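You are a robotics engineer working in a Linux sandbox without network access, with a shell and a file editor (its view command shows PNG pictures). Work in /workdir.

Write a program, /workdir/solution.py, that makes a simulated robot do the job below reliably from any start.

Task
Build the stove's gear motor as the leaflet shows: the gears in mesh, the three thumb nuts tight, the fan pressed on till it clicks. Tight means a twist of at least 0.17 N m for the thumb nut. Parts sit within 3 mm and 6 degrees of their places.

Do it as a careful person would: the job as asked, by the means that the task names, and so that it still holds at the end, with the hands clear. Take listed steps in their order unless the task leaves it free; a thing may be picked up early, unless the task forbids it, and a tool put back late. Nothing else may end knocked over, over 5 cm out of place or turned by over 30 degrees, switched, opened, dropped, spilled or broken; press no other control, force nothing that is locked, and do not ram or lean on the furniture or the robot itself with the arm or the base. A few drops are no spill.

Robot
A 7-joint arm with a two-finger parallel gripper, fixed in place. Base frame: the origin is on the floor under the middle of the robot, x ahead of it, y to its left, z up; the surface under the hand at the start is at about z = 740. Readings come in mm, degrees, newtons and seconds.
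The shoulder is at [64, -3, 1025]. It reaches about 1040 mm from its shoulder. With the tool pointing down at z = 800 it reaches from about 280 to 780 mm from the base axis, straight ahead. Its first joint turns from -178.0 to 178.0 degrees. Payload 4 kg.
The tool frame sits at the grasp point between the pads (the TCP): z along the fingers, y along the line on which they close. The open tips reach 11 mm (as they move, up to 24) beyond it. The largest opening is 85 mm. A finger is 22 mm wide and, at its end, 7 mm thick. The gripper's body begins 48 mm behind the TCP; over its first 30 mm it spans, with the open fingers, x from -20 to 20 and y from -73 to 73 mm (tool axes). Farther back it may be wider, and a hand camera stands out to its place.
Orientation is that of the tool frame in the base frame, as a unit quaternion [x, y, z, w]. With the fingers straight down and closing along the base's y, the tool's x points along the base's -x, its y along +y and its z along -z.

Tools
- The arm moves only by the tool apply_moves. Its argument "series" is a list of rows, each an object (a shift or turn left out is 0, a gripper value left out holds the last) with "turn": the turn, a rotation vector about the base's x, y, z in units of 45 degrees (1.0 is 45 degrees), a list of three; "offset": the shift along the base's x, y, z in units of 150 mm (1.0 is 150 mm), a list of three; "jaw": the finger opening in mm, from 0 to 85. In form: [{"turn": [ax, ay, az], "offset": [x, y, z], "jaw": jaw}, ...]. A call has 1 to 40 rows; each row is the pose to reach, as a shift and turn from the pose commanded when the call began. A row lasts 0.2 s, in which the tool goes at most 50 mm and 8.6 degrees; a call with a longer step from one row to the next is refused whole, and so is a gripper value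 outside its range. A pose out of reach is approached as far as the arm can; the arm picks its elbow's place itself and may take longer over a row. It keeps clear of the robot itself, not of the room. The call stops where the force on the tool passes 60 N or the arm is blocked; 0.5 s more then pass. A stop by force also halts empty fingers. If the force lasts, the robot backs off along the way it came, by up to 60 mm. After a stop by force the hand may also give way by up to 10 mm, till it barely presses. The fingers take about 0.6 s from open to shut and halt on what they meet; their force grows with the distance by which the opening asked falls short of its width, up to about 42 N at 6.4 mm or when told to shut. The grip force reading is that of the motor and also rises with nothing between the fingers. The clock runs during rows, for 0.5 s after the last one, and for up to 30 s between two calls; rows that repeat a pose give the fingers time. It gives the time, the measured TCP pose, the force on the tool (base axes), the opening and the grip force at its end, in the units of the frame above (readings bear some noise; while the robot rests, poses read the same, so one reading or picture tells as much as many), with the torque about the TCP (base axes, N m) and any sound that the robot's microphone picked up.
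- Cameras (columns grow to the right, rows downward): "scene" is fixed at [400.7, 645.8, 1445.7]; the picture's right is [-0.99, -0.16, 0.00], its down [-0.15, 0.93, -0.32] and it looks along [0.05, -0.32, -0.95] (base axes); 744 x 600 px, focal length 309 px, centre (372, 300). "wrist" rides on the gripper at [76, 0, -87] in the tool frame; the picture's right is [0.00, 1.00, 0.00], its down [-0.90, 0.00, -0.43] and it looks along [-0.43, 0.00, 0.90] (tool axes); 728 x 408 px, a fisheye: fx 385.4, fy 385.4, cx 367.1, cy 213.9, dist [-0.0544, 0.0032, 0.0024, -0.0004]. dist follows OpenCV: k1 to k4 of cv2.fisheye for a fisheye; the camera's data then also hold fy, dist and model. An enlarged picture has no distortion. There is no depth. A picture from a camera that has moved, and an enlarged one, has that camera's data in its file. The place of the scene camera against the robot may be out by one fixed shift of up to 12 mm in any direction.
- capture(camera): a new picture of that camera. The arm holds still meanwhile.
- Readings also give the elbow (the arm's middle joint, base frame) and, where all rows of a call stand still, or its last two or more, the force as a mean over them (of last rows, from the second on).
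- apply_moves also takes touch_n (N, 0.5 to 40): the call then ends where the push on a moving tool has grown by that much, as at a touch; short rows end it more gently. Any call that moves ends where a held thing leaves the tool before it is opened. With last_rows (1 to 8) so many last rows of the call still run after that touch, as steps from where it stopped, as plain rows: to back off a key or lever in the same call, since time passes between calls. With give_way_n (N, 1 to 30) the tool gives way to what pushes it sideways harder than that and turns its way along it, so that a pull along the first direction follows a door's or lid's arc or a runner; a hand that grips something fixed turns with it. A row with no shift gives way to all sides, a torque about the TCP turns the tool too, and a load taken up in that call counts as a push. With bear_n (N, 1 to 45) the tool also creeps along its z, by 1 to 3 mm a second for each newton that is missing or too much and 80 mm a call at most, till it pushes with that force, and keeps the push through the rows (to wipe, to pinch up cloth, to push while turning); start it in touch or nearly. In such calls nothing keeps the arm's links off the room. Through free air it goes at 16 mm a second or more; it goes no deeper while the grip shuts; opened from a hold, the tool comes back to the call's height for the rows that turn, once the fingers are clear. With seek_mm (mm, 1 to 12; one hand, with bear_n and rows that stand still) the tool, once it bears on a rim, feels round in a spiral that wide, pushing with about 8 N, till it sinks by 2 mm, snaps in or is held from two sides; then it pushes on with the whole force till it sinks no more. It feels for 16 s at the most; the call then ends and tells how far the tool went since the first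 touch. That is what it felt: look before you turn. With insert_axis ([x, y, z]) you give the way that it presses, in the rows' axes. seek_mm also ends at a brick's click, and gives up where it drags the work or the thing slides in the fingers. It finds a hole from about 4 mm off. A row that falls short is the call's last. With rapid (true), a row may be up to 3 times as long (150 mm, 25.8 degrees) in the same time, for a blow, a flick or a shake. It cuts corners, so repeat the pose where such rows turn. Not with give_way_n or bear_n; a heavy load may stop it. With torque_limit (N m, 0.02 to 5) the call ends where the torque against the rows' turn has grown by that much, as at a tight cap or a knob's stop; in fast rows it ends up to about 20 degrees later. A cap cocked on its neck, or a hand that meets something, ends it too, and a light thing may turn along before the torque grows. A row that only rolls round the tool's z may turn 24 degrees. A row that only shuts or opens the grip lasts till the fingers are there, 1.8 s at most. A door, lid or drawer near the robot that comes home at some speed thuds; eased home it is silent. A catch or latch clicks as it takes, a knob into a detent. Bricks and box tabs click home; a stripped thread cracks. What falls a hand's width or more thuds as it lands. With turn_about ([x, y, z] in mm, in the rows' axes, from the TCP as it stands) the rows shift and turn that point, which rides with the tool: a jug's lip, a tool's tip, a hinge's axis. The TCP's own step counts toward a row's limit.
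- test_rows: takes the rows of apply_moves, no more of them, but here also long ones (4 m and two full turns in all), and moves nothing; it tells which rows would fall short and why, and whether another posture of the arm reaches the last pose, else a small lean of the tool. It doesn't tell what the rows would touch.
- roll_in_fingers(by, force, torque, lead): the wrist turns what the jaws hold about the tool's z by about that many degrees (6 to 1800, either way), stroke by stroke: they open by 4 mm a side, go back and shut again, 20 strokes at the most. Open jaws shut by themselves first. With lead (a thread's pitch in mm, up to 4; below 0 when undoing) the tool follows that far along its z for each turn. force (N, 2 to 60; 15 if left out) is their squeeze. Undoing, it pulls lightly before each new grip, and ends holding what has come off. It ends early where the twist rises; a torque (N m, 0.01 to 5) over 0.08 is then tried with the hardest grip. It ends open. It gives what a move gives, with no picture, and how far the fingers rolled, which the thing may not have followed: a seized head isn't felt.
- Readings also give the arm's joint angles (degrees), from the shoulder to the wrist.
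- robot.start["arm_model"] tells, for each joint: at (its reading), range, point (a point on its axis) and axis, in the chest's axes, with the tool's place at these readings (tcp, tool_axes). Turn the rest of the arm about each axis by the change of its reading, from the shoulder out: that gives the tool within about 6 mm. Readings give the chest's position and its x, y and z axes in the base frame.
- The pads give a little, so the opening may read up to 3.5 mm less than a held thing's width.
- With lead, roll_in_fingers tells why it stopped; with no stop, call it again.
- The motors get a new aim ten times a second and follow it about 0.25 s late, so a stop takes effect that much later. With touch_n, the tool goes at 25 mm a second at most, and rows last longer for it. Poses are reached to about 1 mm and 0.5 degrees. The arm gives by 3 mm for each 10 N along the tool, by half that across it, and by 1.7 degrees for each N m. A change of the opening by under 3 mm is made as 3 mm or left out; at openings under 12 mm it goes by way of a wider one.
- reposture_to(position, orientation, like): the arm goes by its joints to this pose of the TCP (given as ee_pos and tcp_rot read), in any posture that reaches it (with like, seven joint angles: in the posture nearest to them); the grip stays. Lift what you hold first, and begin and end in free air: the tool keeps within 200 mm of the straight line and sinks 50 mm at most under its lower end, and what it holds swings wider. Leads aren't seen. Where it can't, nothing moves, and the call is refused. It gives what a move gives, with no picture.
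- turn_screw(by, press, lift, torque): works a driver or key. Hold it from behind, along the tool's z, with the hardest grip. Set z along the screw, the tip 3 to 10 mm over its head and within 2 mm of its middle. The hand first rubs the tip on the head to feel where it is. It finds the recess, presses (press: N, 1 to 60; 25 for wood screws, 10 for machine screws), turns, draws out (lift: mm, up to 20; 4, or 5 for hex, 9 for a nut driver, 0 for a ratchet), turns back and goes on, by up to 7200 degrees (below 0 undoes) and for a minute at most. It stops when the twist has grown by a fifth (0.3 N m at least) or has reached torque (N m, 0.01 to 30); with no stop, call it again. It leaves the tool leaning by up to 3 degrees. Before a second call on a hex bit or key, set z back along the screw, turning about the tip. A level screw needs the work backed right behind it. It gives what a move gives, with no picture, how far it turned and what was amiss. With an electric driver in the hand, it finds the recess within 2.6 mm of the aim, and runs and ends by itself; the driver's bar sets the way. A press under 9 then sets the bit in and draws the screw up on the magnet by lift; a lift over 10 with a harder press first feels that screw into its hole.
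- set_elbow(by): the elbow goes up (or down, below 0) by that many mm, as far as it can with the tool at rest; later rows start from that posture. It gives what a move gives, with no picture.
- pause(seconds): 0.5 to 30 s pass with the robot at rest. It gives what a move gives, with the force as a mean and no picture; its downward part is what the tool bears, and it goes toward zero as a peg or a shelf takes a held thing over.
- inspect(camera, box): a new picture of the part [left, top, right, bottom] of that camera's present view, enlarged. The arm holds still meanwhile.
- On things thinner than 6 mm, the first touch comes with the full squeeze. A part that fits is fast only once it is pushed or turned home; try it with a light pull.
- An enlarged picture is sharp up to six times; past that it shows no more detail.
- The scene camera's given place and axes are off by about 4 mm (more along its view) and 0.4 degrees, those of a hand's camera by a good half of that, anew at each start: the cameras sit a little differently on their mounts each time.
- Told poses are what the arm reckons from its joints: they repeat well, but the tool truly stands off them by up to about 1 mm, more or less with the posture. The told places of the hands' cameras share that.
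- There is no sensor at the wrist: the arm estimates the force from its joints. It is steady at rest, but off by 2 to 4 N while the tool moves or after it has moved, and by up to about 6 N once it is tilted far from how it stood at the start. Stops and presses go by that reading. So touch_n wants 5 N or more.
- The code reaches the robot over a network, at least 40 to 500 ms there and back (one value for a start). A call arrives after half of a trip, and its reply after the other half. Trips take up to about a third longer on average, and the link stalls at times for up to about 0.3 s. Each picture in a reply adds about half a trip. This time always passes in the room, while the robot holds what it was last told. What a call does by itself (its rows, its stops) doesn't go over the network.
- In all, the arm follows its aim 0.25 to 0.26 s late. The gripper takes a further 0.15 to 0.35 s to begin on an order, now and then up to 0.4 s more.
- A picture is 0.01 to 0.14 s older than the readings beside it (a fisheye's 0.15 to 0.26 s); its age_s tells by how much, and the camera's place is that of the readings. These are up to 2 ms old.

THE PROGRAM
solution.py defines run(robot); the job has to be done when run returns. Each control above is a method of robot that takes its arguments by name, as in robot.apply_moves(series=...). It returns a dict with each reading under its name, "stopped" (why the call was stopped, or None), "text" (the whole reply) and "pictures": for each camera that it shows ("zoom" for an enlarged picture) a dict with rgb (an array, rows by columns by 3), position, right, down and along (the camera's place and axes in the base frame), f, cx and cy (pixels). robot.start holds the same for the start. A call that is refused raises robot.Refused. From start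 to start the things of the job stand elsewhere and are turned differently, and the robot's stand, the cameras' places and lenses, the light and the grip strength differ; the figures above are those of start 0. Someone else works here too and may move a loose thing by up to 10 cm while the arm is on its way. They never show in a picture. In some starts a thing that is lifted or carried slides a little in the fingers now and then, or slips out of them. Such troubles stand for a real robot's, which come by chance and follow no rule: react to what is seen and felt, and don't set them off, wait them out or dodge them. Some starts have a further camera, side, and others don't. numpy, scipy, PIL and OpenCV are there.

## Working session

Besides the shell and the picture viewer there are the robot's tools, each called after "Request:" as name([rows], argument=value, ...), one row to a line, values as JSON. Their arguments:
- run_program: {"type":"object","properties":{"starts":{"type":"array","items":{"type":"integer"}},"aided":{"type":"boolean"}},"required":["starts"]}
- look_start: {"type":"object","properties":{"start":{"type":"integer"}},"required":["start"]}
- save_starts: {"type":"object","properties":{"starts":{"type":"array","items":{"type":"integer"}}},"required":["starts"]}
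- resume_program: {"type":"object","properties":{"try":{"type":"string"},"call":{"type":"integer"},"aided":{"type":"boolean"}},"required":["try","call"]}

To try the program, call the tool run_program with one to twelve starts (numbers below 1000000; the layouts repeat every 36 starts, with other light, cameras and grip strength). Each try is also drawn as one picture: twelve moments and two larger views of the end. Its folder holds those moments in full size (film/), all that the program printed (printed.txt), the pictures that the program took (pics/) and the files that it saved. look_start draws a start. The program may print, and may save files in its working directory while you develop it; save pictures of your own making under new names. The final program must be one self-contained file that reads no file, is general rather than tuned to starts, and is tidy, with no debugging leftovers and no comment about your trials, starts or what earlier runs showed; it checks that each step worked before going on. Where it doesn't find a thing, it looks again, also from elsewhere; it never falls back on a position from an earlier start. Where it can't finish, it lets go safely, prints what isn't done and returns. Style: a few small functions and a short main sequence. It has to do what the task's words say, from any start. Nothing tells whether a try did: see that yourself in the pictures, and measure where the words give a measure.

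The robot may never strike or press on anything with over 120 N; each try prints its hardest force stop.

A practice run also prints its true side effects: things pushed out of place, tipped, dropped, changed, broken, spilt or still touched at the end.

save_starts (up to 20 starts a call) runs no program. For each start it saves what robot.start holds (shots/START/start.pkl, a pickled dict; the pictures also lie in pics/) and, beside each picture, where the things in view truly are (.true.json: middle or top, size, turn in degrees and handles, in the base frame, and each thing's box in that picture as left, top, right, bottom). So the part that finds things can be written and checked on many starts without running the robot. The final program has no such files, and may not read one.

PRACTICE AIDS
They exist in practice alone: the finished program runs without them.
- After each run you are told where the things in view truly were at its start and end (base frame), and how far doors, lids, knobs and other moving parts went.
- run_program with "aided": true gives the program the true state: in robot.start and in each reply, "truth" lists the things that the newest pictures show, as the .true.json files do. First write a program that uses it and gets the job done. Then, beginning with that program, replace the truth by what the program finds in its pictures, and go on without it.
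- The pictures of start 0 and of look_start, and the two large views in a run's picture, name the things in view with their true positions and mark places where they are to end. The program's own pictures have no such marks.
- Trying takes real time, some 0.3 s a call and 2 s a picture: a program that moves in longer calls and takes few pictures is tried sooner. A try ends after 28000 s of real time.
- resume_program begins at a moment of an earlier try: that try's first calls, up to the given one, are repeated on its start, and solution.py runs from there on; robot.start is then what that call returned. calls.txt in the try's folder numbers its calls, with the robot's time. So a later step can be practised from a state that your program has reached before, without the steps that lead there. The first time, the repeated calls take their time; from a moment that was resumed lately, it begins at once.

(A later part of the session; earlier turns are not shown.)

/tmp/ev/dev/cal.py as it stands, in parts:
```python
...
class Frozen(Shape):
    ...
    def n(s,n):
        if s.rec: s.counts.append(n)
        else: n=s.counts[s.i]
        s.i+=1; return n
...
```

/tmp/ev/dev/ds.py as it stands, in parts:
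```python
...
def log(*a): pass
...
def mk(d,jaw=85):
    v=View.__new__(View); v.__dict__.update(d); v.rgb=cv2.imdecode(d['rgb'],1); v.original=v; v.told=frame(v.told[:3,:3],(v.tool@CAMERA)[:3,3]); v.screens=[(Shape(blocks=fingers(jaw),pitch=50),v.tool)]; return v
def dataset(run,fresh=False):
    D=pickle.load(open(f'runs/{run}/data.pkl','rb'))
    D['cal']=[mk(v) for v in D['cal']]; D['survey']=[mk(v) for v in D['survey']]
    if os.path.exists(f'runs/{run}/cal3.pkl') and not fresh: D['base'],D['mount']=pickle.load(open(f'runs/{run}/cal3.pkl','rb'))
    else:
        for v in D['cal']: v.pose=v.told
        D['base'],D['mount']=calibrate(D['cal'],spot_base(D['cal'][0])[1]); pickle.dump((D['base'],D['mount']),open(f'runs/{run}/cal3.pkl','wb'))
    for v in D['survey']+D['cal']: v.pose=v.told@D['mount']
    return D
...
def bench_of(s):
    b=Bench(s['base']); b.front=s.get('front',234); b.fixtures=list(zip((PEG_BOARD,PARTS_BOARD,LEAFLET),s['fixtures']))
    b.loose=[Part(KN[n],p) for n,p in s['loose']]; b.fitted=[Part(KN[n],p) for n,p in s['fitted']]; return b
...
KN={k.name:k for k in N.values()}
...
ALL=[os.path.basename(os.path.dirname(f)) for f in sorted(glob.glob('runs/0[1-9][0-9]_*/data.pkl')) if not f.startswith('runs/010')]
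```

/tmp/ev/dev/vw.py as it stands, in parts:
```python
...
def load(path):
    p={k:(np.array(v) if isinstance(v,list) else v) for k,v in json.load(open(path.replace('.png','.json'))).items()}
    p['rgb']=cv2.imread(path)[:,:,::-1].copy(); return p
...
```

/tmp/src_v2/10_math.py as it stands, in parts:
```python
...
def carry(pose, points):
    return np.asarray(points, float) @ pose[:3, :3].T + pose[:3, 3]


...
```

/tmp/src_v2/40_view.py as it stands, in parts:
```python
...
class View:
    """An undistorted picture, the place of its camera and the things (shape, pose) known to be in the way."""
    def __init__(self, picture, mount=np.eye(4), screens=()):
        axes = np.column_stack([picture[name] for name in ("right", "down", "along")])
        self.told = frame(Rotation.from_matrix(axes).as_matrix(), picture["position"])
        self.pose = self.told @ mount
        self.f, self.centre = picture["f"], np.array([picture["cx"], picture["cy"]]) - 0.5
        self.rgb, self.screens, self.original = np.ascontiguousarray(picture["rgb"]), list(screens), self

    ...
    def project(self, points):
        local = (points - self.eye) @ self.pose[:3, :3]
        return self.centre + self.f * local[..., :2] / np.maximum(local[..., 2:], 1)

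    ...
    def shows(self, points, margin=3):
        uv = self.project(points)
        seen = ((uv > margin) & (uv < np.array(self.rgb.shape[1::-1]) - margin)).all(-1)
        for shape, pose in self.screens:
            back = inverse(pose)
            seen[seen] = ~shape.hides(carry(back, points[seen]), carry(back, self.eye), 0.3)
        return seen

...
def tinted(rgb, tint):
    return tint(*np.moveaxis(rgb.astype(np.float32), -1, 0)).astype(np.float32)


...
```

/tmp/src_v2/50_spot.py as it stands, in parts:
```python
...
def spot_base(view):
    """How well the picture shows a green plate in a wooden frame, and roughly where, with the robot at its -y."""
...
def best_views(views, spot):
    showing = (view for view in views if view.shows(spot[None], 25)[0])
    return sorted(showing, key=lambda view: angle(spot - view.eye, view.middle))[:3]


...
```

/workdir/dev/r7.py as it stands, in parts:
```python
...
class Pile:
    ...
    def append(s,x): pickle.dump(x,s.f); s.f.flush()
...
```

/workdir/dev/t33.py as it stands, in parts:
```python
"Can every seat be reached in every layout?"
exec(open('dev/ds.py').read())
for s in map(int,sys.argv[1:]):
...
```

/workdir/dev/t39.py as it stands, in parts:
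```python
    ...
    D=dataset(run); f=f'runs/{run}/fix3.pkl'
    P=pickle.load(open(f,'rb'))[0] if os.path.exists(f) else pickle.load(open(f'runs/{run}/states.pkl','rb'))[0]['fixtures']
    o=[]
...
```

Request:
run_program(starts=[223,212,209,210,217,218], aided=false)

```text
start 223: the program ran to its end; ended at 2013 s after 605 calls; force stops 0; side effects: none; picture: runs/037_start223/film.png
truly, at the start (base frame, mm): flanged bush middle [479.0, -44.0, 751.0], turned 12.0 degrees; output gear middle [417.0, 15.0, 781.0], turned 160.0 degrees; brass gear middle [706.0, 160.0, 759.0], turned -177.0 degrees; nylon gear middle [626.0, -59.0, 760.0], turned 73.0 degrees; spacer sleeve middle [698.0, 221.0, 765.0], turned -40.0 degrees; spacer sleeve middle [710.0, 41.0, 765.0], turned -160.0 degrees; spacer sleeve middle [566.0, 67.0, 777.0], turned 178.0 degrees; motor rotor middle [589.0, 157.0, 792.0], turned -117.0 degrees; top plate middle [715.0, -505.0, 775.0], turned -91.0 degrees; motor coil middle [559.0, -390.0, 763.0], turned 76.0 degrees; bearing bridge middle [699.0, -234.0, 759.0], turned -178.0 degrees; thumb nut middle [397.0, -397.0, 747.0], turned 34.0 degrees; thumb nut middle [423.0, -585.0, 747.0], turned 131.0 degrees; thumb nut middle [625.0, -525.0, 759.0], turned 30.0 degrees; cooling fan middle [476.0, -696.0, 750.0], turned 56.0 degrees
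truly, at the end (base frame, mm): output gear middle [610.0, -156.0, 806.0], turned 145.0 degrees; brass gear middle [610.0, -192.0, 796.0], turned 107.0 degrees; nylon gear middle [610.0, -229.0, 801.0], turned -24.0 degrees; spacer sleeve middle [566.0, -262.0, 789.0], turned -85.0 degrees; motor rotor middle [611.0, -262.0, 835.0], turned -131.0 degrees; top plate middle [611.0, -193.0, 826.0], turned -90.0 degrees; motor coil middle [611.0, -276.0, 839.0], turned -90.0 degrees; bearing bridge middle [611.0, -262.0, 842.0], turned -90.0 degrees; thumb nut middle [566.0, -262.0, 865.0], turned 50.0 degrees; thumb nut middle [610.0, -112.0, 830.0], turned -177.0 degrees; thumb nut middle [654.0, -262.0, 865.0], turned 29.0 degrees; cooling fan middle [611.0, -262.0, 876.0], turned 96.0 degrees; gear motor leaflet middle [863.0, -108.0, 873.0], turned -85.0 degrees; parts board middle [643.0, -534.0, 752.0], turned -91.0 degrees; peg board middle [580.0, 95.0, 761.0], turned -90.0 degrees
the fingers met something at the bush; looking again
the bridge is not where it was; looking again
The gear motor is built.

start 212: the program ran to its end; ended at 1562 s after 525 calls; force stops 0; side effects: none; picture: runs/037_start212/film.png
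truly, at the start (base frame, mm): flanged bush middle [529.0, -121.0, 752.0], turned 48.0 degrees; output gear middle [598.0, -442.0, 781.0], turned -108.0 degrees; brass gear middle [724.0, -261.0, 759.0], turned 62.0 degrees; nylon gear middle [634.0, -360.0, 754.0], turned -31.0 degrees; spacer sleeve middle [500.0, -353.0, 777.0], turned 97.0 degrees; spacer sleeve middle [524.0, -391.0, 777.0], turned 106.0 degrees; spacer sleeve middle [731.0, -168.0, 765.0], turned -60.0 degrees; motor rotor middle [553.0, -246.0, 792.0], turned 75.0 degrees; top plate middle [264.0, -708.0, 775.0], turned -139.0 degrees; motor coil middle [130.0, -803.0, 765.0], turned -117.0 degrees; bearing bridge middle [211.0, -591.0, 771.0], turned -125.0 degrees; thumb nut middle [2.0, -749.0, 747.0], turned -152.0 degrees; thumb nut middle [62.0, -515.0, 747.0], turned -44.0 degrees; thumb nut middle [-61.0, -694.0, 747.0], turned 117.0 degrees; cooling fan middle [197.0, -452.0, 750.0], turned -120.0 degrees; peg board middle [564.0, -252.0, 761.0], turned -134.0 degrees
truly, at the end (base frame, mm): output gear middle [428.0, -436.0, 807.0], turned -111.0 degrees; brass gear middle [402.0, -461.0, 796.0], turned 94.0 degrees; nylon gear middle [376.0, -487.0, 801.0], turned -46.0 degrees; motor rotor middle [353.0, -511.0, 835.0], turned 70.0 degrees; top plate middle [402.0, -462.0, 826.0], turned -135.0 degrees; motor coil middle [342.0, -521.0, 839.0], turned -135.0 degrees; bearing bridge middle [353.0, -511.0, 842.0], turned -135.0 degrees; thumb nut middle [384.0, -541.0, 865.0], turned -126.0 degrees; thumb nut middle [321.0, -479.0, 865.0], turned -14.0 degrees; thumb nut middle [458.0, -404.0, 830.0], turned -177.0 degrees; cooling fan middle [353.0, -511.0, 876.0], turned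 -105.0 degrees; parts board middle [193.0, -675.0, 752.0], turned -139.0 degrees; gear motor leaflet middle [646.0, -677.0, 873.0], turned -132.0 degrees; peg board middle [564.0, -252.0, 761.0], turned -134.0 degrees
The gear motor is built.

start 209: the program ran to its end; ended at 2135 s after 630 calls; force stops 0; side effects: none; picture: runs/037_start209/film.png
truly, at the start (base frame, mm): flanged bush middle [311.0, 565.0, 747.0], turned 57.0 degrees; output gear middle [276.0, 716.0, 759.0], turned -135.0 degrees; brass gear middle [252.0, 369.0, 758.0], turned -129.0 degrees; nylon gear middle [575.0, 445.0, 753.0], turned 94.0 degrees; spacer sleeve middle [296.0, 436.0, 765.0], turned 4.0 degrees; spacer sleeve middle [230.0, 423.0, 748.0], turned 28.0 degrees; spacer sleeve middle [186.0, 494.0, 777.0], turned -60.0 degrees; motor rotor middle [352.0, 679.0, 780.0], turned 35.0 degrees; top plate middle [693.0, 228.0, 775.0], turned -47.0 degrees; motor coil middle [447.0, 190.0, 754.0], turned -131.0 degrees; bearing bridge middle [322.0, 274.0, 759.0], turned -125.0 degrees; thumb nut middle [783.0, 106.0, 759.0], turned -134.0 degrees; thumb nut middle [731.0, 42.0, 759.0], turned 79.0 degrees; thumb nut middle [768.0, 7.0, 747.0], turned 10.0 degrees; cooling fan middle [588.0, -17.0, 750.0], turned -177.0 degrees
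truly, at the end (base frame, mm): output gear middle [436.0, 428.0, 806.0], turned -3.0 degrees; brass gear middle [461.0, 402.0, 796.0], turned 156.0 degrees; nylon gear middle [486.0, 376.0, 801.0], turned 101.0 degrees; motor rotor middle [511.0, 353.0, 835.0], turned 110.0 degrees; top plate middle [462.0, 401.0, 826.0], turned -45.0 degrees; motor coil middle [521.0, 342.0, 839.0], turned -45.0 degrees; bearing bridge middle [511.0, 353.0, 842.0], turned -45.0 degrees; thumb nut middle [479.0, 321.0, 865.0], turned -119.0 degrees; thumb nut middle [541.0, 384.0, 865.0], turned 121.0 degrees; thumb nut middle [404.0, 458.0, 830.0], turned 76.0 degrees; cooling fan middle [511.0, 353.0, 876.0], turned -134.0 degrees; parts board middle [662.0, 156.0, 752.0], turned -47.0 degrees; gear motor leaflet middle [624.0, 652.0, 873.0], turned -39.0 degrees
a part slipped from the fingers; looking again
the rotor is not where it was; looking again
The gear motor is built.

start 210: the program ran to its end; ended at 1700 s after 527 calls; force stops 0; side effects: none; picture: runs/037_start210/film.png
truly, at the start (base frame, mm): flanged bush middle [185.0, 529.0, 759.0], turned -36.0 degrees; output gear middle [352.0, 300.0, 781.0], turned -157.0 degrees; brass gear middle [131.0, 402.0, 758.0], turned -121.0 degrees; nylon gear middle [234.0, 308.0, 753.0], turned -127.0 degrees; spacer sleeve middle [208.0, 627.0, 777.0], turned -142.0 degrees; spacer sleeve middle [358.0, 450.0, 777.0], turned -33.0 degrees; spacer sleeve middle [327.0, 193.0, 765.0], turned 117.0 degrees; motor rotor middle [46.0, 538.0, 780.0], turned -25.0 degrees; top plate middle [763.0, 171.0, 775.0], turned -46.0 degrees; motor coil middle [412.0, 156.0, 754.0], turned -82.0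 degrees; bearing bridge middle [606.0, 319.0, 759.0], turned -2.0 degrees; thumb nut middle [691.0, 62.0, 759.0], turned -65.0 degrees; thumb nut middle [542.0, -57.0, 747.0], turned 46.0 degrees; thumb nut middle [844.0, 70.0, 759.0], turned -126.0 degrees; cooling fan middle [729.0, -135.0, 750.0], turned 93.0 degrees
truly, at the end (base frame, mm): output gear middle [436.0, 357.0, 806.0], turned -151.0 degrees; brass gear middle [461.0, 331.0, 796.0], turned 149.0 degrees; nylon gear middle [487.0, 305.0, 801.0], turned -143.0 degrees; spacer sleeve middle [479.0, 251.0, 789.0], turned 172.0 degrees; spacer sleeve middle [404.0, 388.0, 789.0], turned -3.0 degrees; spacer sleeve middle [542.0, 313.0, 789.0], turned 116.0 degrees; motor rotor middle [510.0, 282.0, 835.0], turned -71.0 degrees; top plate middle [461.0, 331.0, 826.0], turned -46.0 degrees; motor coil middle [519.0, 271.0, 839.0], turned -46.0 degrees; bearing bridge middle [510.0, 282.0, 842.0], turned -45.0 degrees; thumb nut middle [479.0, 251.0, 865.0], turned -38.0 degrees; thumb nut middle [541.0, 313.0, 865.0], turned 75.0 degrees; thumb nut middle [404.0, 388.0, 830.0], turned -84.0 degrees; cooling fan middle [510.0, 282.0, 876.0], turned 136.0 degrees; parts board middle [733.0, 99.0, 752.0], turned -46.0 degrees; gear motor leaflet middle [654.0, 599.0, 873.0], turned -48.0 degrees
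the nut is not where it was; looking again
The gear motor is built.

start 217: the program ran to its end; ended at 1875 s after 639 calls; force stops 0; side effects: none; picture: runs/037_start217/film.png
truly, at the start (base frame, mm): flanged bush middle [592.0, 316.0, 747.0], turned -40.0 degrees; output gear middle [496.0, -43.0, 781.0], turned 15.0 degrees; brass gear middle [647.0, 95.0, 770.0], turned 174.0 degrees; nylon gear middle [758.0, -175.0, 753.0], turned 92.0 degrees; spacer sleeve middle [490.0, 170.0, 765.0], turned -11.0 degrees; spacer sleeve middle [794.0, 26.0, 765.0], turned -27.0 degrees; spacer sleeve middle [577.0, -66.0, 765.0], turned 154.0 degrees; motor rotor middle [564.0, -215.0, 780.0], turned -142.0 degrees; top plate middle [760.0, -439.0, 775.0], turned -83.0 degrees; motor coil middle [605.0, -456.0, 767.0], turned -59.0 degrees; bearing bridge middle [735.0, -623.0, 766.0], turned -162.0 degrees; thumb nut middle [622.0, -553.0, 759.0], turned 110.0 degrees; thumb nut middle [472.0, -307.0, 747.0], turned -95.0 degrees; thumb nut middle [473.0, -428.0, 747.0], turned -146.0 degrees; cooling fan middle [608.0, -636.0, 760.0], turned -28.0 degrees; peg board middle [630.0, 145.0, 761.0], turned -90.0 degrees
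truly, at the end (base frame, mm): output gear middle [660.0, -106.0, 807.0], turned 63.0 degrees; brass gear middle [660.0, -142.0, 796.0], turned 109.0 degrees; nylon gear middle [660.0, -178.0, 801.0], turned 89.0 degrees; spacer sleeve middle [704.0, -212.0, 789.0], turned -40.0 degrees; spacer sleeve middle [660.0, -62.0, 789.0], turned -71.0 degrees; spacer sleeve middle [616.0, -212.0, 789.0], turned 150.0 degrees; motor rotor middle [661.0, -212.0, 835.0], turned -112.0 degrees; top plate middle [660.0, -144.0, 826.0], turned -90.0 degrees; motor coil middle [660.0, -227.0, 839.0], turned -90.0 degrees; bearing bridge middle [660.0, -212.0, 842.0], turned -90.0 degrees; thumb nut middle [660.0, -62.0, 830.0], turned 144.0 degrees; thumb nut middle [616.0, -212.0, 865.0], turned -70.0 degrees; thumb nut middle [704.0, -212.0, 865.0], turned -101.0 degrees; cooling fan middle [661.0, -212.0, 876.0], turned 90.0 degrees; parts board middle [692.0, -478.0, 752.0], turned -83.0 degrees; gear motor leaflet middle [992.0, -77.0, 873.0], turned -94.0 degrees
The gear motor is built.

start 218: the program ran to its end; ended at 864 s after 392 calls; force stops 0; side effects: none; picture: runs/037_start218/film.png
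truly, at the start (base frame, mm): flanged bush middle [208.0, 407.0, 759.0], turned -82.0 degrees; output gear middle [307.0, 652.0, 781.0], turned -125.0 degrees; brass gear middle [73.0, 593.0, 758.0], turned -62.0 degrees; nylon gear middle [551.0, 437.0, 753.0], turned -94.0 degrees; spacer sleeve middle [269.0, 327.0, 765.0], turned -50.0 degrees; spacer sleeve middle [375.0, 293.0, 765.0], turned 160.0 degrees; spacer sleeve middle [194.0, 694.0, 765.0], turned 92.0 degrees; motor rotor middle [227.0, 494.0, 792.0], turned 45.0 degrees; top plate middle [686.0, 172.0, 775.0], turned -45.0 degrees; motor coil middle [379.0, 199.0, 754.0], turned 39.0 degrees; bearing bridge middle [587.0, 269.0, 759.0], turned 159.0 degrees; thumb nut middle [749.0, -22.0, 750.0], turned 20.0 degrees; thumb nut middle [647.0, -150.0, 747.0], turned 21.0 degrees; thumb nut middle [670.0, -12.0, 759.0], turned -163.0 degrees; cooling fan middle [807.0, 43.0, 760.0], turned 106.0 degrees
truly, at the end (base frame, mm): output gear middle [436.0, 357.0, 807.0], turned -146.0 degrees; brass gear middle [461.0, 331.0, 796.0], turned -160.0 degrees; nylon gear middle [551.0, 437.0, 753.0], turned -94.0 degrees; spacer sleeve middle [269.0, 327.0, 765.0], turned -50.0 degrees; spacer sleeve middle [333.0, 283.0, 765.0], turned 175.0 degrees; spacer sleeve middle [194.0, 694.0, 765.0], turned 92.0 degrees; motor rotor middle [227.0, 494.0, 792.0], turned 45.0 degrees; top plate middle [686.0, 172.0, 775.0], turned -45.0 degrees; motor coil middle [379.0, 199.0, 754.0], turned 39.0 degrees; bearing bridge middle [645.0, 141.0, 771.0], turned 60.0 degrees; thumb nut middle [647.0, -150.0, 747.0], turned 21.0 degrees; peg board middle [237.0, 513.0, 761.0], turned -45.0 degrees; gear motor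 leaflet middle [626.0, 629.0, 873.0], turned -44.0 degrees
Stopped: no nylon gear is to be seen. Not done: nylon gear, sleeve, sleeve, sleeve, top plate, rotor, coil, bridge, nut, nut, nut, fan.
```

```bash
cd /workdir; cat > dev/t52.py <<'E'
import json,glob,sys,cv2,numpy as np
run=sys.argv[1]; P=np.array(eval(sys.argv[2]),float); out=[]
for f in sorted(glob.glob(f'runs/{run}/pics/*_zoom.json')):
    c=json.load(open(f)); d=P-c['position']; z=d@c['along']
    if z<=0: continue
    u,v=c['cx']+c['f']*(d@c['right'])/z,c['cy']+c['f']*(d@c['down'])/z
    im=cv2.imread(f[:-4]+'png'); H,W=im.shape[:2]
    if 0<u<W and 0<v<H:
        r=int(70*c['f']/z); im=cv2.copyMakeBorder(im,r,r,r,r,cv2.BORDER_CONSTANT)
        t=cv2.resize(im[int(v):int(v)+2*r,int(u):int(u)+2*r],(250,250)); cv2.putText(t,f.split('/')[-1][:3]+f' d{z:.0f}',(2,14),0,0.5,(255,0,255),1); out.append(t)
print(len(out)); out=out[:20]
while len(out)%5: out.append(out[0]*0)
cv2.imwrite('view/t52.png',np.vstack([np.hstack(out[i:i+5]) for i in range(0,len(out),5)]))
E
python dev/t52.py 037_start218 551,437,753; cat src/40_view.py
```

```text
21

# ---------------------------------------------------------------- pictures and edge fitting

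@functools.lru_cache(20)
def blurred(view, level):
    return cv2.GaussianBlur(np.sqrt((view.rgb + np.float32(8)) / 263), (0, 0), 0.8 * 2 ** (level / 2))


class View:
    """An undistorted picture, the place of its camera and the things (shape, pose) known to be in the way."""

    def __init__(self, picture, mount=np.eye(4), screens=()):
        axes = np.column_stack([picture[name] for name in ("right", "down", "along")])
        self.told = frame(Rotation.from_matrix(axes).as_matrix(), picture["position"])
        self.pose = self.told @ mount
        self.f, self.centre = picture["f"], np.array([picture["cx"], picture["cy"]]) - 0.5
        self.rgb, self.screens, self.original = np.ascontiguousarray(picture["rgb"]), list(screens), self

    @property
    def eye(self):
        return self.pose[:3, 3]

    @property
    def middle(self):
        """The direction in which the picture's middle lies."""
        return unit(self.pose[:3, :3] @ [*(np.array(self.rgb.shape[1::-1]) / 2 - self.centre), self.f])

    def behind(self, things):
        """The same view with further things in the way."""
        view = copy.copy(self)
        view.screens = self.screens + list(things)
        return view

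    def project(self, points):
        local = (points - self.eye) @ self.pose[:3, :3]
        return self.centre + self.f * local[..., :2] / np.maximum(local[..., 2:], 1)

    def scale(self, point):
        """Pixels to the millimetre at that point."""
        return self.f / max((point - self.eye) @ self.pose[:3, 2], 1)

    def shows(self, points, margin=3):
        uv = self.project(points)
        seen = ((uv > margin) & (uv < np.array(self.rgb.shape[1::-1]) - margin)).all(-1)
        for shape, pose in self.screens:
            back = inverse(pose)
            seen[seen] = ~shape.hides(carry(back, points[seen]), carry(back, self.eye), 0.3)
        return seen

    def tones(self, blur):
        return blurred(self.original, max(0, round(2 * np.log2(blur / 0.8))))

    def outline(self, shape, pose, every=1):
        """The shape's edge points that show (in its own frame), their pixels and their normals."""
        points, tangents = shape.edges(carry(inverse(pose), self.eye), every)
        seen = self.shows(carry(pose, points))
        points, tangents = points[seen], tangents[seen]
        uv = self.project(carry(pose, points))
        along = unit(self.project(carry(pose, points + 0.1 * tangents)) - uv)
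        return points, uv, along[:, ::-1] * (1, -1)

    def snap(self, uv, normals, reach):
        """How far along each normal (pixels, within reach) the picture's edge lies, and how clear it is (0 to 1)."""
        if not len(uv):
            return np.zeros(0), np.zeros(0)
        step, ticks = max(0.5, reach / 8), np.arange(-10, 11)
        span = max(step, 1.0)
        grid = (uv[:, None, None] + normals[:, None, None] * (ticks * step)[:, None, None]
                + (normals[:, ::-1] * (1, -1))[:, None, None] * np.array([-1.5, 0, 1.5])[:, None] * span)
        taps = cv2.remap(self.tones(0.8 * span), grid.reshape(len(uv), -1, 2).astype(np.float32), None,
                         cv2.INTER_LINEAR, borderMode=cv2.BORDER_REPLICATE)
        profile = taps.reshape(len(uv), len(ticks), 3, 3).mean(2)
        slope = np.linalg.norm(profile[:, 2:] - profile[:, :-2], axis=2) * span / step
        before, peak, after = slope[:, :-2], slope[:, 1:-1], slope[:, 2:]
        clear = peak ** 2 / (peak ** 2 + 0.05 ** 2) * ((peak >= before) & (peak > after))
        best = (clear * peak ** 0.25 * np.exp(-0.5 * (ticks[2:-2] * step / (0.7 * reach)) ** 2)).argmax(1)
        before, peak, after, clear = (a[np.arange(len(uv)), best] for a in (before, peak, after, clear))
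        between = 0.5 * (after - before) / np.maximum(2 * peak - before - after, 1e-6)
        return (ticks[2:-2][best] + between.clip(-0.5, 0.5)) * step, clear


def adjust(pairs, place, spread, reaches, x=None):
    """The parameters x that lay each (view, shape) of pairs, at the poses place(x), on its picture's edges.

    spread tells how far each parameter may be from zero; reaches, how far (mm) to look for edges in each round.
    """
    spread = np.asarray(spread, float)
    x = np.zeros(len(spread)) if x is None else x
    for reach in reaches:
        found = []
        for (view, shape), pose in zip(pairs, place(x)):
            points, uv, normals = view.outline(shape, pose, 1 if reach < 1.5 else 2)
            scale = view.scale(pose[:3, 3])
            off, clear = view.snap(uv, normals, max(reach * scale, 1.5))
            found.append((view, points, normals / scale, ((uv * normals).sum(1) + off) / scale, clear))

        def misses(x):
            return np.concatenate([(view.project(carry(pose, points)) * normals).sum(1) - aim
                                   for (view, points, normals, aim, _), pose in zip(found, place(x))])

        miss, clear = misses(x), np.concatenate([f[4] for f in found])
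        slopes = np.column_stack([(misses(x + d) - miss) / 0.01 for d in 0.01 * np.eye(len(x))])
        change = np.zeros(len(x))
        for width in (0.6 * reach, 0.35 * reach, 0.25 * reach):
            weight = clear / (1 + ((miss + slopes @ change) / width) ** 2) ** 2 / (0.4 + 0.5 * reach) ** 2
            change = -np.linalg.solve(slopes.T * weight @ slopes + np.diag(spread ** -2.0),
                                      slopes.T * weight @ miss + x / spread ** 2)
        x = x + change
    return x


def narrowing(reach):
    return np.geomspace(reach, 0.5, 2 + int(3 * np.log(2 * reach)))


def borne_out(view, shape, pose):
    """How surely (0 to 1) the picture has an edge at each of the shape's edge points, and at those that run the worst way."""
    _, uv, normals = view.outline(shape, pose)
    slack = max(0.45 * view.scale(pose[:3, 3]), 1.0)
    off, clear = view.snap(uv, normals, 2.5 * slack)
    marks = clear * np.exp(-0.5 * (off / slack) ** 4)
    return marks, linalg.eigvalsh(normals.T * marks @ normals, normals.T @ normals + np.eye(2))[0]


class Fit:
    """The pose, shifted and turned along the axes of the frame about, at which the shape fits the pictures best.

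    share is the part of its edges that they bear out, crosswise that of those running the worst way;
    weight grows with the share and with the number of edges.
    Each picture may be off by a little; with lead, the first is taken as it is.
    """

    def __init__(self, views, shape, pose, about, spread, reaches=(3, 2, 1.5, 1, 0.7, 0.5), lead=False):
        if not views:
            raise Trouble("there is no picture to go by")
        plays = [1e-3] + [1.0] * (len(views) - 1) if lead or len(views) == 1 else [0.5] * len(views)

        def place(x):
            self.pose = nudged(about, x) @ inverse(about) @ pose
            return [moved(self.pose, view.pose[:3, :2] @ off) for view, off in zip(views, x[6:].reshape(-1, 2))]

        x = adjust([(view, shape) for view in views], place, [*spread, *np.repeat(plays, 2)], reaches)
        marks, worst = zip(*(borne_out(view, shape, seen) for view, seen in zip(views, place(x))))
        self.shares, self.crosswise, marks = [m.sum() / (len(m) + 5) for m in marks], np.mean(worst), np.concatenate(marks)
        self.share = marks.sum() / (len(marks) + 10)
        self.weight = (self.share - 0.25) * np.sqrt(len(marks) / len(views))


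def tinted(rgb, tint):
    return tint(*np.moveaxis(rgb.astype(np.float32), -1, 0)).astype(np.float32)


def facing(view, point, mm, half):
    """The view as a camera would have it that looks straight at the point, with mm to the pixel, 2 * half across."""
    rot = (swing(view.pose[:3, 2], point - view.eye) @ view.pose)[:3, :3]
    f = np.linalg.norm(point - view.eye) / mm
    source = np.array([[view.f, 0, view.centre[0]], [0, view.f, view.centre[1]], [0, 0, 1]])
    warp = source @ view.pose[:3, :3].T @ rot @ np.linalg.inv([[f, 0, half], [0, f, half], [0, 0, 1]])
    smooth = cv2.GaussianBlur(view.rgb, (0, 0), max(0.3, 0.4 * mm * view.scale(point)))
    rgb = cv2.warpPerspective(smooth, warp, (2 * half, 2 * half), flags=cv2.INTER_LINEAR | cv2.WARP_INVERSE_MAP,
                              borderMode=cv2.BORDER_REPLICATE)
    return View(dict(right=rot[:, 0], down=rot[:, 1], along=rot[:, 2], position=view.eye, f=f,
                     cx=half + 0.5, cy=half + 0.5, rgb=rgb))


def edge_layers(view):
    """How clear an edge there is in each of eight directions, at half the picture's size."""
    dx, dy = (cv2.Sobel(view.tones(0.8), -1, *order) / 4 for order in ((1, 0), (0, 1)))
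    cross, odd = 2 * (dx * dy).sum(2), (dx * dx - dy * dy).sum(2)
    power, direction = np.hypot(cross, odd), np.arctan2(cross, odd)
    clear = power / (power + 0.06 ** 2)
    layers = np.array([cv2.GaussianBlur(cv2.dilate(clear * np.cos(direction - k * np.pi / 4).clip(0) ** 2, np.ones((3, 3))),
                                        (0, 0), 1.3)[::2, ::2] for k in range(8)], np.float32)
    return layers - 0.6 * layers.mean(0)


def search(views, kind, around, radius, attitudes):
    """The likeliest rough poses, upright and not, of a thing of that kind in one of the attitudes.

    Its middle is within radius of the point, and its foot from 16 mm under it to 10 mm over it.
    """
    cell = kind.size / 36
    slide, margin = int((radius + 25) / cell), 24
    across = np.arange(-radius, radius + 0.1, cell)
    heights = around[2] + np.arange(-16, 14 + kind.size / 2, 1.5 * cell)
    spots = np.stack(np.meshgrid(heights, around[0] + across, around[1] + across, indexing="ij"), -1)[..., [1, 2, 0]]
    patches = []
    for view in views:
        patch = facing(view, around, cell / 2, 2 * (slide + margin))
        layers = np.concatenate([edge_layers(patch), tinted(patch.rgb, kind.tint)[None, ::2, ::2]])
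        cells = np.rint((patch.project(spots) - patch.centre) / 2 + slide).astype(int).clip(0, 2 * slide - 1)
        windows = sliding_window_view(layers, (2 * slide, 2 * slide), (1, 2))
        patches.append((patch, windows, cells[..., 1] * 2 * slide + cells[..., 0]))
    found = []
    for attitude in attitudes:
        middle = around - Z * (6 + carry(attitude, kind.shape.hull - kind.middle)[:, 2].min())
        pose = shift(*middle) @ attitude @ shift(*-kind.middle)
        levels = np.flatnonzero(abs(heights - middle[2] - 3) < 13 + cell)
        total = np.zeros((len(levels), len(across), len(across)), np.float32)
        for patch, windows, cells in patches:
            _, uv, normals = patch.outline(kind.sketch, pose)
            bins = np.rint(np.arctan2(normals[:, 1], normals[:, 0]) * 8 / np.pi).astype(int) % 8
            edge, flesh = (np.rint((pixels - patch.project(middle)) / 2 + margin).astype(int).clip(0, 2 * margin).T
                           for pixels in (uv, patch.project(carry(pose, kind.flesh))))
            score = windows[bins, edge[1], edge[0]].sum(0) / (len(uv) + 5) + 0.4 * windows[8, flesh[1], flesh[0]].mean(0)
            total += score.ravel()[cells[levels]]
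        level, i, j = np.unravel_index(total.argmax(), total.shape)
        found.append((total.max(), moved(pose, spots[levels[level], i, j] - middle)))
    found.sort(key=lambda one: -one[0])
    best = {True: [], False: []}
    for score, pose in found:
        group = best[tilt(pose) < 20]
        if score > 0.75 * found[0][0] and len(group) < 2 and all(kind.apart(pose, other) > 3.5 * cell for other in group):
            group.append(pose)
    return best[True] + best[False]
```

View /workdir/view/t52.png

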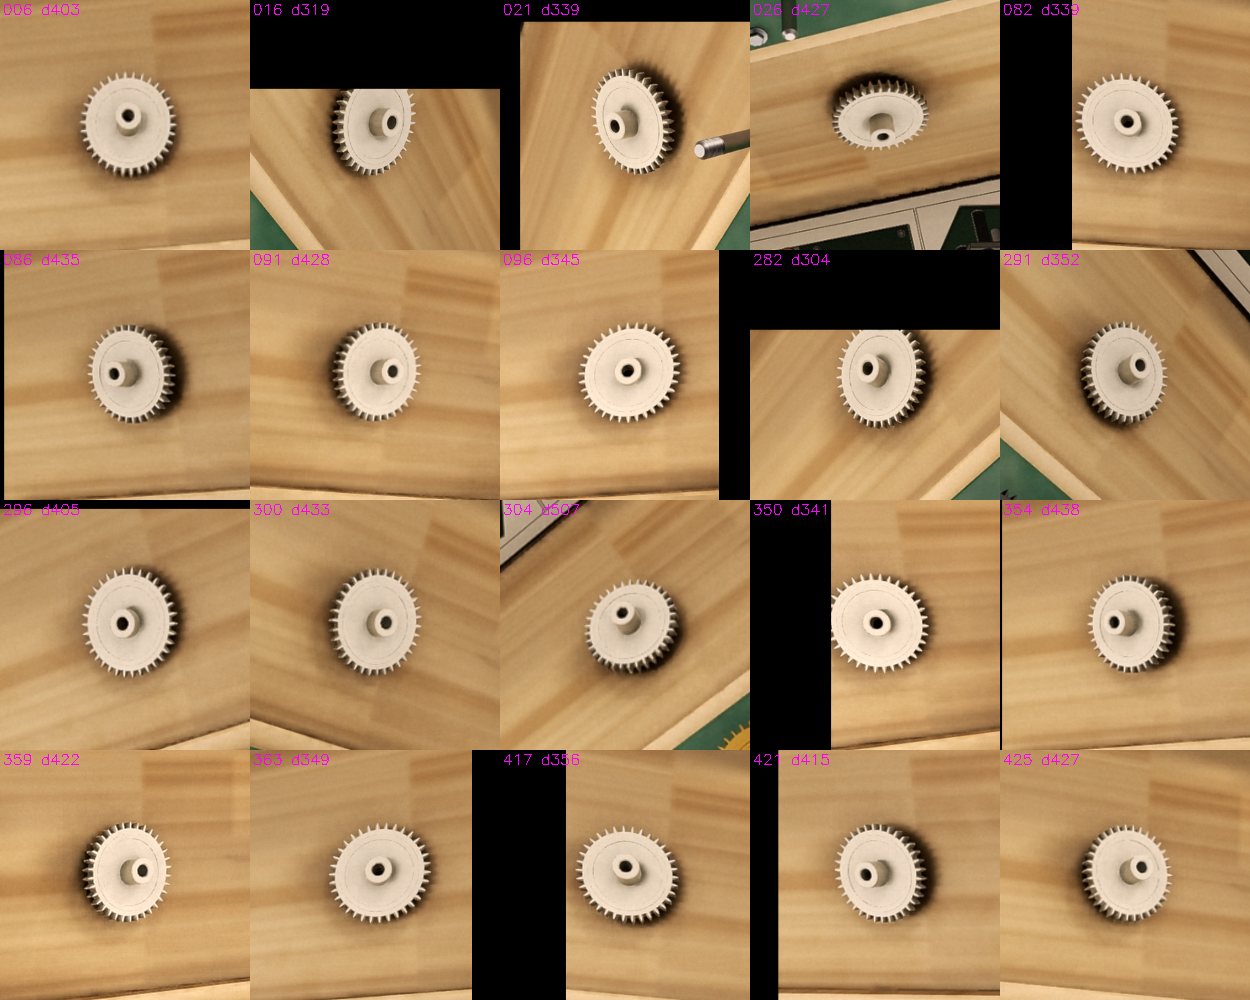

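```bash
cd /workdir; cat > dev/t53.py <<'E'
"colours of the parts against the cast of each run"
exec(open('dev/ds.py').read())
import json
R={}
for run in ALL:
    if not os.path.exists(f'runs/{run}/states.pkl'): continue
    st=int(run.split('start')[1])
    if st in R: continue
    try:
        D=pickle.load(open(f'runs/{run}/data.pkl','rb')); s=pickle.load(open(f'runs/{run}/states.pkl','rb'))[0]
        V=[mk(v) for v in D['survey']]; C=[mk(v) for v in D['cal']]
    except Exception as e: continue
    if s['fitted']: continue
    for v in V+C: v.pose=v.told@s['mount']
    b=bench_of(s); out={}
    def cols(views,pts):
        c=[]
        for v in views:
            u,w=v.project(pts[v.shows(pts)]).astype(int).T; c.extend(v.rgb[w,u])
        return np.array(c,float).reshape(-1,3)
    for p in b.loose: out.setdefault(p.kind.name,[]).extend(cols(best_views(V,p.middle),carry(p.pose,p.kind.flesh)))
    out['plinth']=cols(C,carry(b.base,[(x,y,-6) for x in range(-60,140,8) for y in (-63,63)]))
    out['plate']=cols(C,carry(b.base,[(x,y,0) for x in range(-30,50,8) for y in (-25,25)]))
    out['table']=np.array([np.median(v.rgb[::8,::8].reshape(-1,3),0) for v in V])
    R[st]={k:np.array(v) for k,v in out.items()}
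pickle.dump(R,open('/tmp/cols.pkl','wb'))
rows=[]
for st,o in R.items():
    t=np.median(o['table'],0); pl=np.median(o['plinth'],0); n=np.median(o['nylon gear'],0) if len(o.get('nylon gear',[])) else t*0+1
    rows.append((t[0]/t[2],f"{st:4d} table {t.round()} r/b {t[0]/t[2]:.2f} g/r {t[1]/t[0]:.2f} plinth {pl[0]/pl[2]:.2f} {pl[1]/pl[0]:.2f} nylon {n[0]/n[2]:.2f} {n[1]/n[0]:.2f} "+' '.join(f"{k[:3]}{tinted(o[k],KN[k].tint).mean():.1f}".replace('0.','.') for k in KN if len(o.get(k,[])))))
rows.sort(); print(len(rows))
for r in rows[:7]+rows[len(rows)//2-1:len(rows)//2+2]+rows[-9:]: print(r[1])
E
OMP_NUM_THREADS=1 python dev/t53.py; python - <<'E'
import cv2,numpy as np,glob
for run in sorted(glob.glob('/workdir/runs/03[257]_*')):
    fs=sorted(glob.glob(run+'/pics/*_zoom.png'))[5:21]
    t=np.median([np.median(cv2.imread(f)[::8,::8,::-1].reshape(-1,3),0) for f in fs],0); print(run[-8:],t,round(t[0]/t[2],2),round(t[1]/t[0],2),end=' | ')
im=cv2.imread('/workdir/view/t52.png')[:,:,::-1]; print('\nnylon in 218',im[100,130],im[350,640],im[395,880],im[850,380])
E
```

```text
55
  71 table [224. 210. 182.] r/b 1.23 g/r 0.94 plinth 1.15 0.96 nylon 0.98 1.02 bus.7 out1.0 bra.8 nyl1.0 sle.6 top1.0 rot.9 coi.0 bri1.0 nut.8 fan.9
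  64 table [221. 208. 178.] r/b 1.24 g/r 0.94 plinth 1.15 0.96 nylon 0.96 1.01 bus.7 out1.0 bra.6 nyl1.0 sle1.0 top1.0 rot.8 coi.0 bri1.0 nut.6 fan.9
  77 table [238. 228. 186.] r/b 1.28 g/r 0.96 plinth 1.11 1.00 nylon 1.00 1.00 bus.9 out.9 bra.9 nyl1.0 sle1.0 top1.0 rot.8 coi.9 bri1.0 nut.8 fan.9
  73 table [198. 184. 154.] r/b 1.28 g/r 0.93 plinth 1.18 0.95 nylon 1.25 0.94 bus.6 out1.0 bra.4 nyl.2 sle.7 top1.0 rot.0 coi.8 bri1.0 nut.7 fan1.0
  40 table [226. 209. 175.] r/b 1.29 g/r 0.93 plinth 1.18 0.97 nylon 0.96 1.04 bus.8 out.9 bra.7 nyl1.0 sle1.0 top1.0 rot.8 coi.0 bri1.0 nut.7 fan1.0
 161 table [222. 200. 172.] r/b 1.29 g/r 0.90 plinth 1.20 0.93 nylon 1.00 1.00 bus.7 out.9 bra.0 nyl1.0 sle1.0 top1.0 rot.8 coi.3 bri1.0 nut.7 fan.9
  49 table [198. 188. 152.] r/b 1.31 g/r 0.94 plinth 1.20 0.98 nylon 0.93 1.07 bus.9 out.8 bra.5 nyl1.0 sle1.0 top1.0 rot.8 coi.8 bri.1 nut.9 fan1.0
   3 table [234. 210. 162.] r/b 1.44 g/r 0.90 plinth 1.25 0.96 nylon 1.00 1.00 bus.9 out.7 bra.6 nyl1.0 sle1.0 top1.0 rot.7 coi.8 bri1.0 nut.6 fan1.0
 173 table [220. 194. 152.] r/b 1.44 g/r 0.88 plinth 1.29 0.92 nylon 1.29 0.92 bus.8 out.5 bra.5 nyl.0 sle1.0 top1.0 rot.7 coi.8 bri1.0 nut1.0 fan1.0
  90 table [203. 180. 140.] r/b 1.44 g/r 0.88 plinth 1.27 0.92 nylon 1.01 1.00 bus.8 out.9 bra.8 nyl1.0 sle.6 top1.0 rot.6 coi.7 bri1.0 nut.8 fan1.0
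 100 table [228. 196. 147.] r/b 1.55 g/r 0.86 plinth 1.24 0.96 nylon 1.03 0.99 bus.8 out.9 bra.5 nyl1.0 sle1.0 top1.0 rot.8 coi.0 bri1.0 nut.7 fan1.0
  59 table [228. 194. 148.] r/b 1.55 g/r 0.85 plinth 1.34 0.91 nylon 1.04 0.99 bus.9 out.7 bra.8 nyl1.0 sle1.0 top1.0 rot.0 coi.8 bri1.0 nut.5 fan1.0
  56 table [198. 168. 128.] r/b 1.55 g/r 0.85 plinth 1.41 0.88 nylon 1.08 0.96 bus.6 out.7 bra.8 nyl1.0 sle1.0 top1.0 rot.8 coi.9 bri.0 nut.8 fan1.0
  79 table [210. 184. 135.] r/b 1.56 g/r 0.88 plinth 1.44 0.89 nylon 1.37 0.91 bus1.0 out.7 bra.7 nyl.0 sle1.0 top1.0 rot.5 coi.9 bri.0 nut.6 fan1.0
  86 table [213. 186. 136.] r/b 1.56 g/r 0.88 plinth 1.39 0.91 nylon 1.07 0.99 bus.8 out.9 bra.0 nyl1.0 sle1.0 top1.0 rot.6 coi.6 bri1.0 nut.9 fan1.0
  58 table [170. 148. 108.] r/b 1.57 g/r 0.87 plinth 1.41 0.90 nylon 1.06 0.99 bus.8 out.8 bra.9 nyl1.0 sle1.0 top1.0 rot.8 coi.0 bri1.0 nut.9 fan1.0
  87 table [243. 208. 154.] r/b 1.57 g/r 0.85 plinth 1.28 0.95 nylon 1.53 0.87 bus.8 out.6 bra.5 nyl.0 sle.9 top1.0 rot.6 coi.8 bri1.0 nut.8 fan1.0
  83 table [182. 156. 116.] r/b 1.57 g/r 0.86 plinth 1.38 0.90 nylon 1.46 0.88 bus.8 out.8 bra1.0 nyl.0 sle1.0 top1.0 rot.8 coi.9 bri1.0 nut.9 fan1.0
 167 table [218. 186. 130.] r/b 1.68 g/r 0.85 plinth 1.48 0.88 nylon 1.00 1.00 bus.9 out.6 bra.8 nyl1.0 sle1.0 top1.0 rot.0 coi.8 bri1.0 nut.4 fan1.0
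start112 [235.  207.5 156. ] 1.51 0.88 | start118 [212.  199.5 164.5] 1.29 0.94 | start131 [194.5 182.5 137. ] 1.42 0.94 | start136 [216.  194.5 157.5] 1.37 0.9 | start137 [225.5 203.  155. ] 1.45 0.9 | start138 [224.5 199.5 154. ] 1.46 0.89 | start141 [240.  213.  164.5] 1.46 0.89 | start143 [214.  193.  153.5] 1.39 0.9 | start201 [211.  190.  155.5] 1.36 0.9 | start203 [198.5 169.  125.5] 1.58 0.85 | start208 [225.  204.5 165.5] 1.36 0.91 | start215 [227.5 205.5 159. ] 1.43 0.9 | start220 [212.5 191.  155. ] 1.37 0.9 | start226 [229. 206. 161.] 1.42 0.9 | start209 [199.5 168.  120.5] 1.66 0.84 | start210 [211.  193.  160.5] 1.31 0.91 | start212 [219.  203.5 178.5] 1.23 0.93 | start217 [237. 201. 152.] 1.56 0.85 | start218 [196.5 155.  103.5] 1.9 0.79 | start223 [233.5 205.5 156.5] 1.49 0.88 | 
nylon in 218 [215 196 175] [243 220 199] [217 200 174] [227 207 183]
```

Request:
save_starts(starts=[218,300,301,302,303,304,305,306,307,308,309,310,311,312,313,314,315,316,317,318])

```text
shots/218: start.pkl, pics/000_scene.true.json, pics/000_wrist.true.json
shots/300: start.pkl, pics/000_scene.true.json, pics/000_wrist.true.json
shots/301: start.pkl, pics/000_scene.true.json, pics/000_wrist.true.json
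shots/302: start.pkl, pics/000_scene.true.json, pics/000_wrist.true.json
shots/303: start.pkl, pics/000_scene.true.json, pics/000_wrist.true.json
shots/304: start.pkl, pics/000_scene.true.json, pics/000_wrist.true.json
shots/305: start.pkl, pics/000_scene.true.json, pics/000_wrist.true.json
shots/306: start.pkl, pics/000_scene.true.json, pics/000_wrist.true.json
shots/307: start.pkl, pics/000_scene.true.json, pics/000_wrist.true.json
shots/308: start.pkl, pics/000_scene.true.json, pics/000_wrist.true.json
shots/309: start.pkl, pics/000_scene.true.json, pics/000_wrist.true.json
shots/310: start.pkl, pics/000_scene.true.json, pics/000_wrist.true.json
shots/311: start.pkl, pics/000_scene.true.json, pics/000_wrist.true.json
shots/312: start.pkl, pics/000_scene.true.json, pics/000_wrist.true.json
shots/313: start.pkl, pics/000_scene.true.json, pics/000_wrist.true.json
shots/314: start.pkl, pics/000_scene.true.json, pics/000_wrist.true.json
shots/315: start.pkl, pics/000_scene.true.json, pics/000_wrist.true.json
shots/316: start.pkl, pics/000_scene.true.json, pics/000_wrist.true.json
shots/317: start.pkl, pics/000_scene.true.json, pics/000_wrist.true.json
shots/318: start.pkl, pics/000_scene.true.json, pics/000_wrist.true.json
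```

```bash
cd /workdir; cat > dev/t54.py <<'E'
exec(open('dev/ds.py').read())
R=pickle.load(open('/tmp/cols.pkl','rb')); F={}
def feat(c): return np.array([np.log(c[0]/c[2]),np.log(c[1]/np.sqrt(c[0]*c[2]))])
def wood(ims):
    p=np.vstack([i[::6,::6].reshape(-1,3) for i in ims]); return np.median(p[tinted(p,wooden)>0],0)
def load(run):
    fs=sorted(glob.glob(f'runs/{run}/pics/*_zoom.png')); return [cv2.imread(f)[:,:,::-1] for f in fs[:21]]
for run in ALL+['037_start218']:
    st=int(run.split('start')[1])
    if (st in R or st==218) and st not in F:
        I=load(run)
        if len(I)<21: continue
        F[st]=dict(table=np.median([np.median(i[::8,::8].reshape(-1,3),0) for i in I[5:]],0),over=wood(I[:1]),cal=wood(I[1:5]),both=wood(I[:5]))
print({k:v.round() for k,v in F[218].items()})
for ref in ('table','over','cal','both'):
    S=[s for s in F if s in R]; x=np.array([feat(F[s][ref]) for s in S]); line=f'{ref} mean {np.median([F[s][ref] for s in S],0)} {np.median(x,0)} sd {x.std(0)} 218 {feat(F[218][ref])}\n   '
    for k in ('nylon gear','top plate','output gear','sleeve','plate','nut','bridge'):
        ok=[i for i,s in enumerate(S) if len(R[s].get(k,[])) and (k=='plate' or tinted(R[s][k],KN[k].tint).mean()>0.35)]
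        y=np.array([feat(np.median(R[S[i]][k],0)+1) for i in ok])
        for j in (0,1):
            a=np.polyfit(x[ok,j],y[:,j],1); line+=f'{k[:3] if j==0 else "/"} {a[0]:.2f} sd {y[:,j].std():.3f}>{(y[:,j]-np.polyval(a,x[ok,j])).std():.3f} '
    print(line)
for s in (218,*range(300,319),*range(0,40)):
    if os.path.exists(f'shots/{s}/start.pkl'):
        P=pickle.load(open(f'shots/{s}/start.pkl','rb'))['pictures']; sc,_=spot_base(View(P['scene'])) if s>100 else (0,0); c=wood([P['wrist']['rgb']]); print(s,f'{c[0]/c[2]:.2f}',f'{sc:.2f}' if sc else '',end=' | ')
E
OMP_NUM_THREADS=1 python dev/t54.py
```

```text
{'table': array([196., 155., 104.]), 'over': array([182., 142.,  93.]), 'cal': array([182., 142.,  92.]), 'both': array([182., 142.,  92.])}
table mean [217.5 191.5 151. ] [0.38 0.06] sd [0.07 0.02] 218 [0.64 0.08]
   nyl 0.34 sd 0.066>0.062 / 0.16 sd 0.011>0.011 top 0.46 sd 0.042>0.028 / 0.39 sd 0.010>0.008 out 1.14 sd 0.128>0.100 / 0.86 sd 0.035>0.033 sle 2.45 sd 0.299>0.245 / 1.41 sd 0.062>0.058 pla 0.81 sd 0.074>0.048 / 0.96 sd 0.020>0.014 nut 0.39 sd 0.334>0.333 / -0.52 sd 0.101>0.100 bri 0.21 sd 0.152>0.152 / -0.10 sd 0.033>0.033 
over mean [216. 189. 143.] [0.42 0.07] sd [0.07 0.02] 218 [0.67 0.09]
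   nyl 0.36 sd 0.066>0.061 / 0.18 sd 0.011>0.011 top 0.47 sd 0.042>0.027 / 0.42 sd 0.010>0.007 out 1.16 sd 0.128>0.100 / 0.93 sd 0.035>0.032 sle 2.45 sd 0.299>0.247 / 1.70 sd 0.062>0.056 pla 0.87 sd 0.074>0.045 / 0.96 sd 0.020>0.014 nut 0.37 sd 0.334>0.333 / -0.47 sd 0.101>0.100 bri 0.23 sd 0.152>0.152 / -0.18 sd 0.033>0.033 
cal mean [215. 186. 142.] [0.41 0.07] sd [0.07 0.02] 218 [0.68 0.09]
   nyl 0.39 sd 0.066>0.061 / 0.22 sd 0.011>0.010 top 0.44 sd 0.042>0.030 / 0.39 sd 0.010>0.007 out 1.14 sd 0.128>0.102 / 0.83 sd 0.035>0.032 sle 2.41 sd 0.299>0.250 / 1.64 sd 0.062>0.056 pla 0.82 sd 0.074>0.049 / 0.95 sd 0.020>0.013 nut 0.92 sd 0.334>0.328 / -0.13 sd 0.101>0.101 bri 0.17 sd 0.152>0.152 / -0.19 sd 0.033>0.033 
both mean [212. 186. 144.] [0.41 0.07] sd [0.07 0.02] 218 [0.68 0.09]
   nyl 0.40 sd 0.066>0.060 / 0.24 sd 0.011>0.010 top 0.46 sd 0.042>0.029 / 0.40 sd 0.010>0.007 out 1.18 sd 0.128>0.100 / 0.92 sd 0.035>0.032 sle 2.45 sd 0.299>0.249 / 1.63 sd 0.062>0.056 pla 0.85 sd 0.074>0.047 / 0.95 sd 0.020>0.013 nut 0.87 sd 0.334>0.329 / -0.04 sd 0.101>0.101 bri 0.21 sd 0.152>0.152 / -0.22 sd 0.033>0.033 
218 1.93 0.77 | 300 1.36 0.59 | 301 1.82 0.37 | 302 1.32 0.11 | 303 1.30 0.62 | 304 1.49 0.67 | 305 1.33 0.67 | 306 1.58 0.76 | 307 1.34 0.65 | 308 1.40 0.47 | 309 1.48 0.40 | 310 1.42 0.70 | 311 1.93 0.81 | 312 1.49 0.74 | 313 1.49 0.67 | 314 1.67 0.66 | 315 1.50 0.79 | 316 1.38 0.67 | 317 1.80 0.82 | 318 1.47 0.75 | 0 1.68  | 1 2.06  | 2 1.55  | 3 1.51  | 4 1.60  | 5 1.87  | 6 1.61  | 7 1.93  | 8 1.62  | 9 1.55  | 10 1.38  | 11 1.46  | 12 1.93  | 13 1.96  | 14 2.05  | 15 1.38  | 16 1.53  | 17 1.56  | 18 1.70  | 19 1.40  | 20 1.64  | 21 1.70  | 22 1.66  | 23 1.67  | 24 1.95  | 25 1.63  | 26 1.58  | 27 1.92  | 28 1.47  | 29 1.27  | 30 1.54  | 31 1.45  | 32 1.51  | 33 1.23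  | 34 1.71  | 35 1.59  | 36 1.55  | 37 1.53  | 38 1.50  | 39 1.60  | 
```

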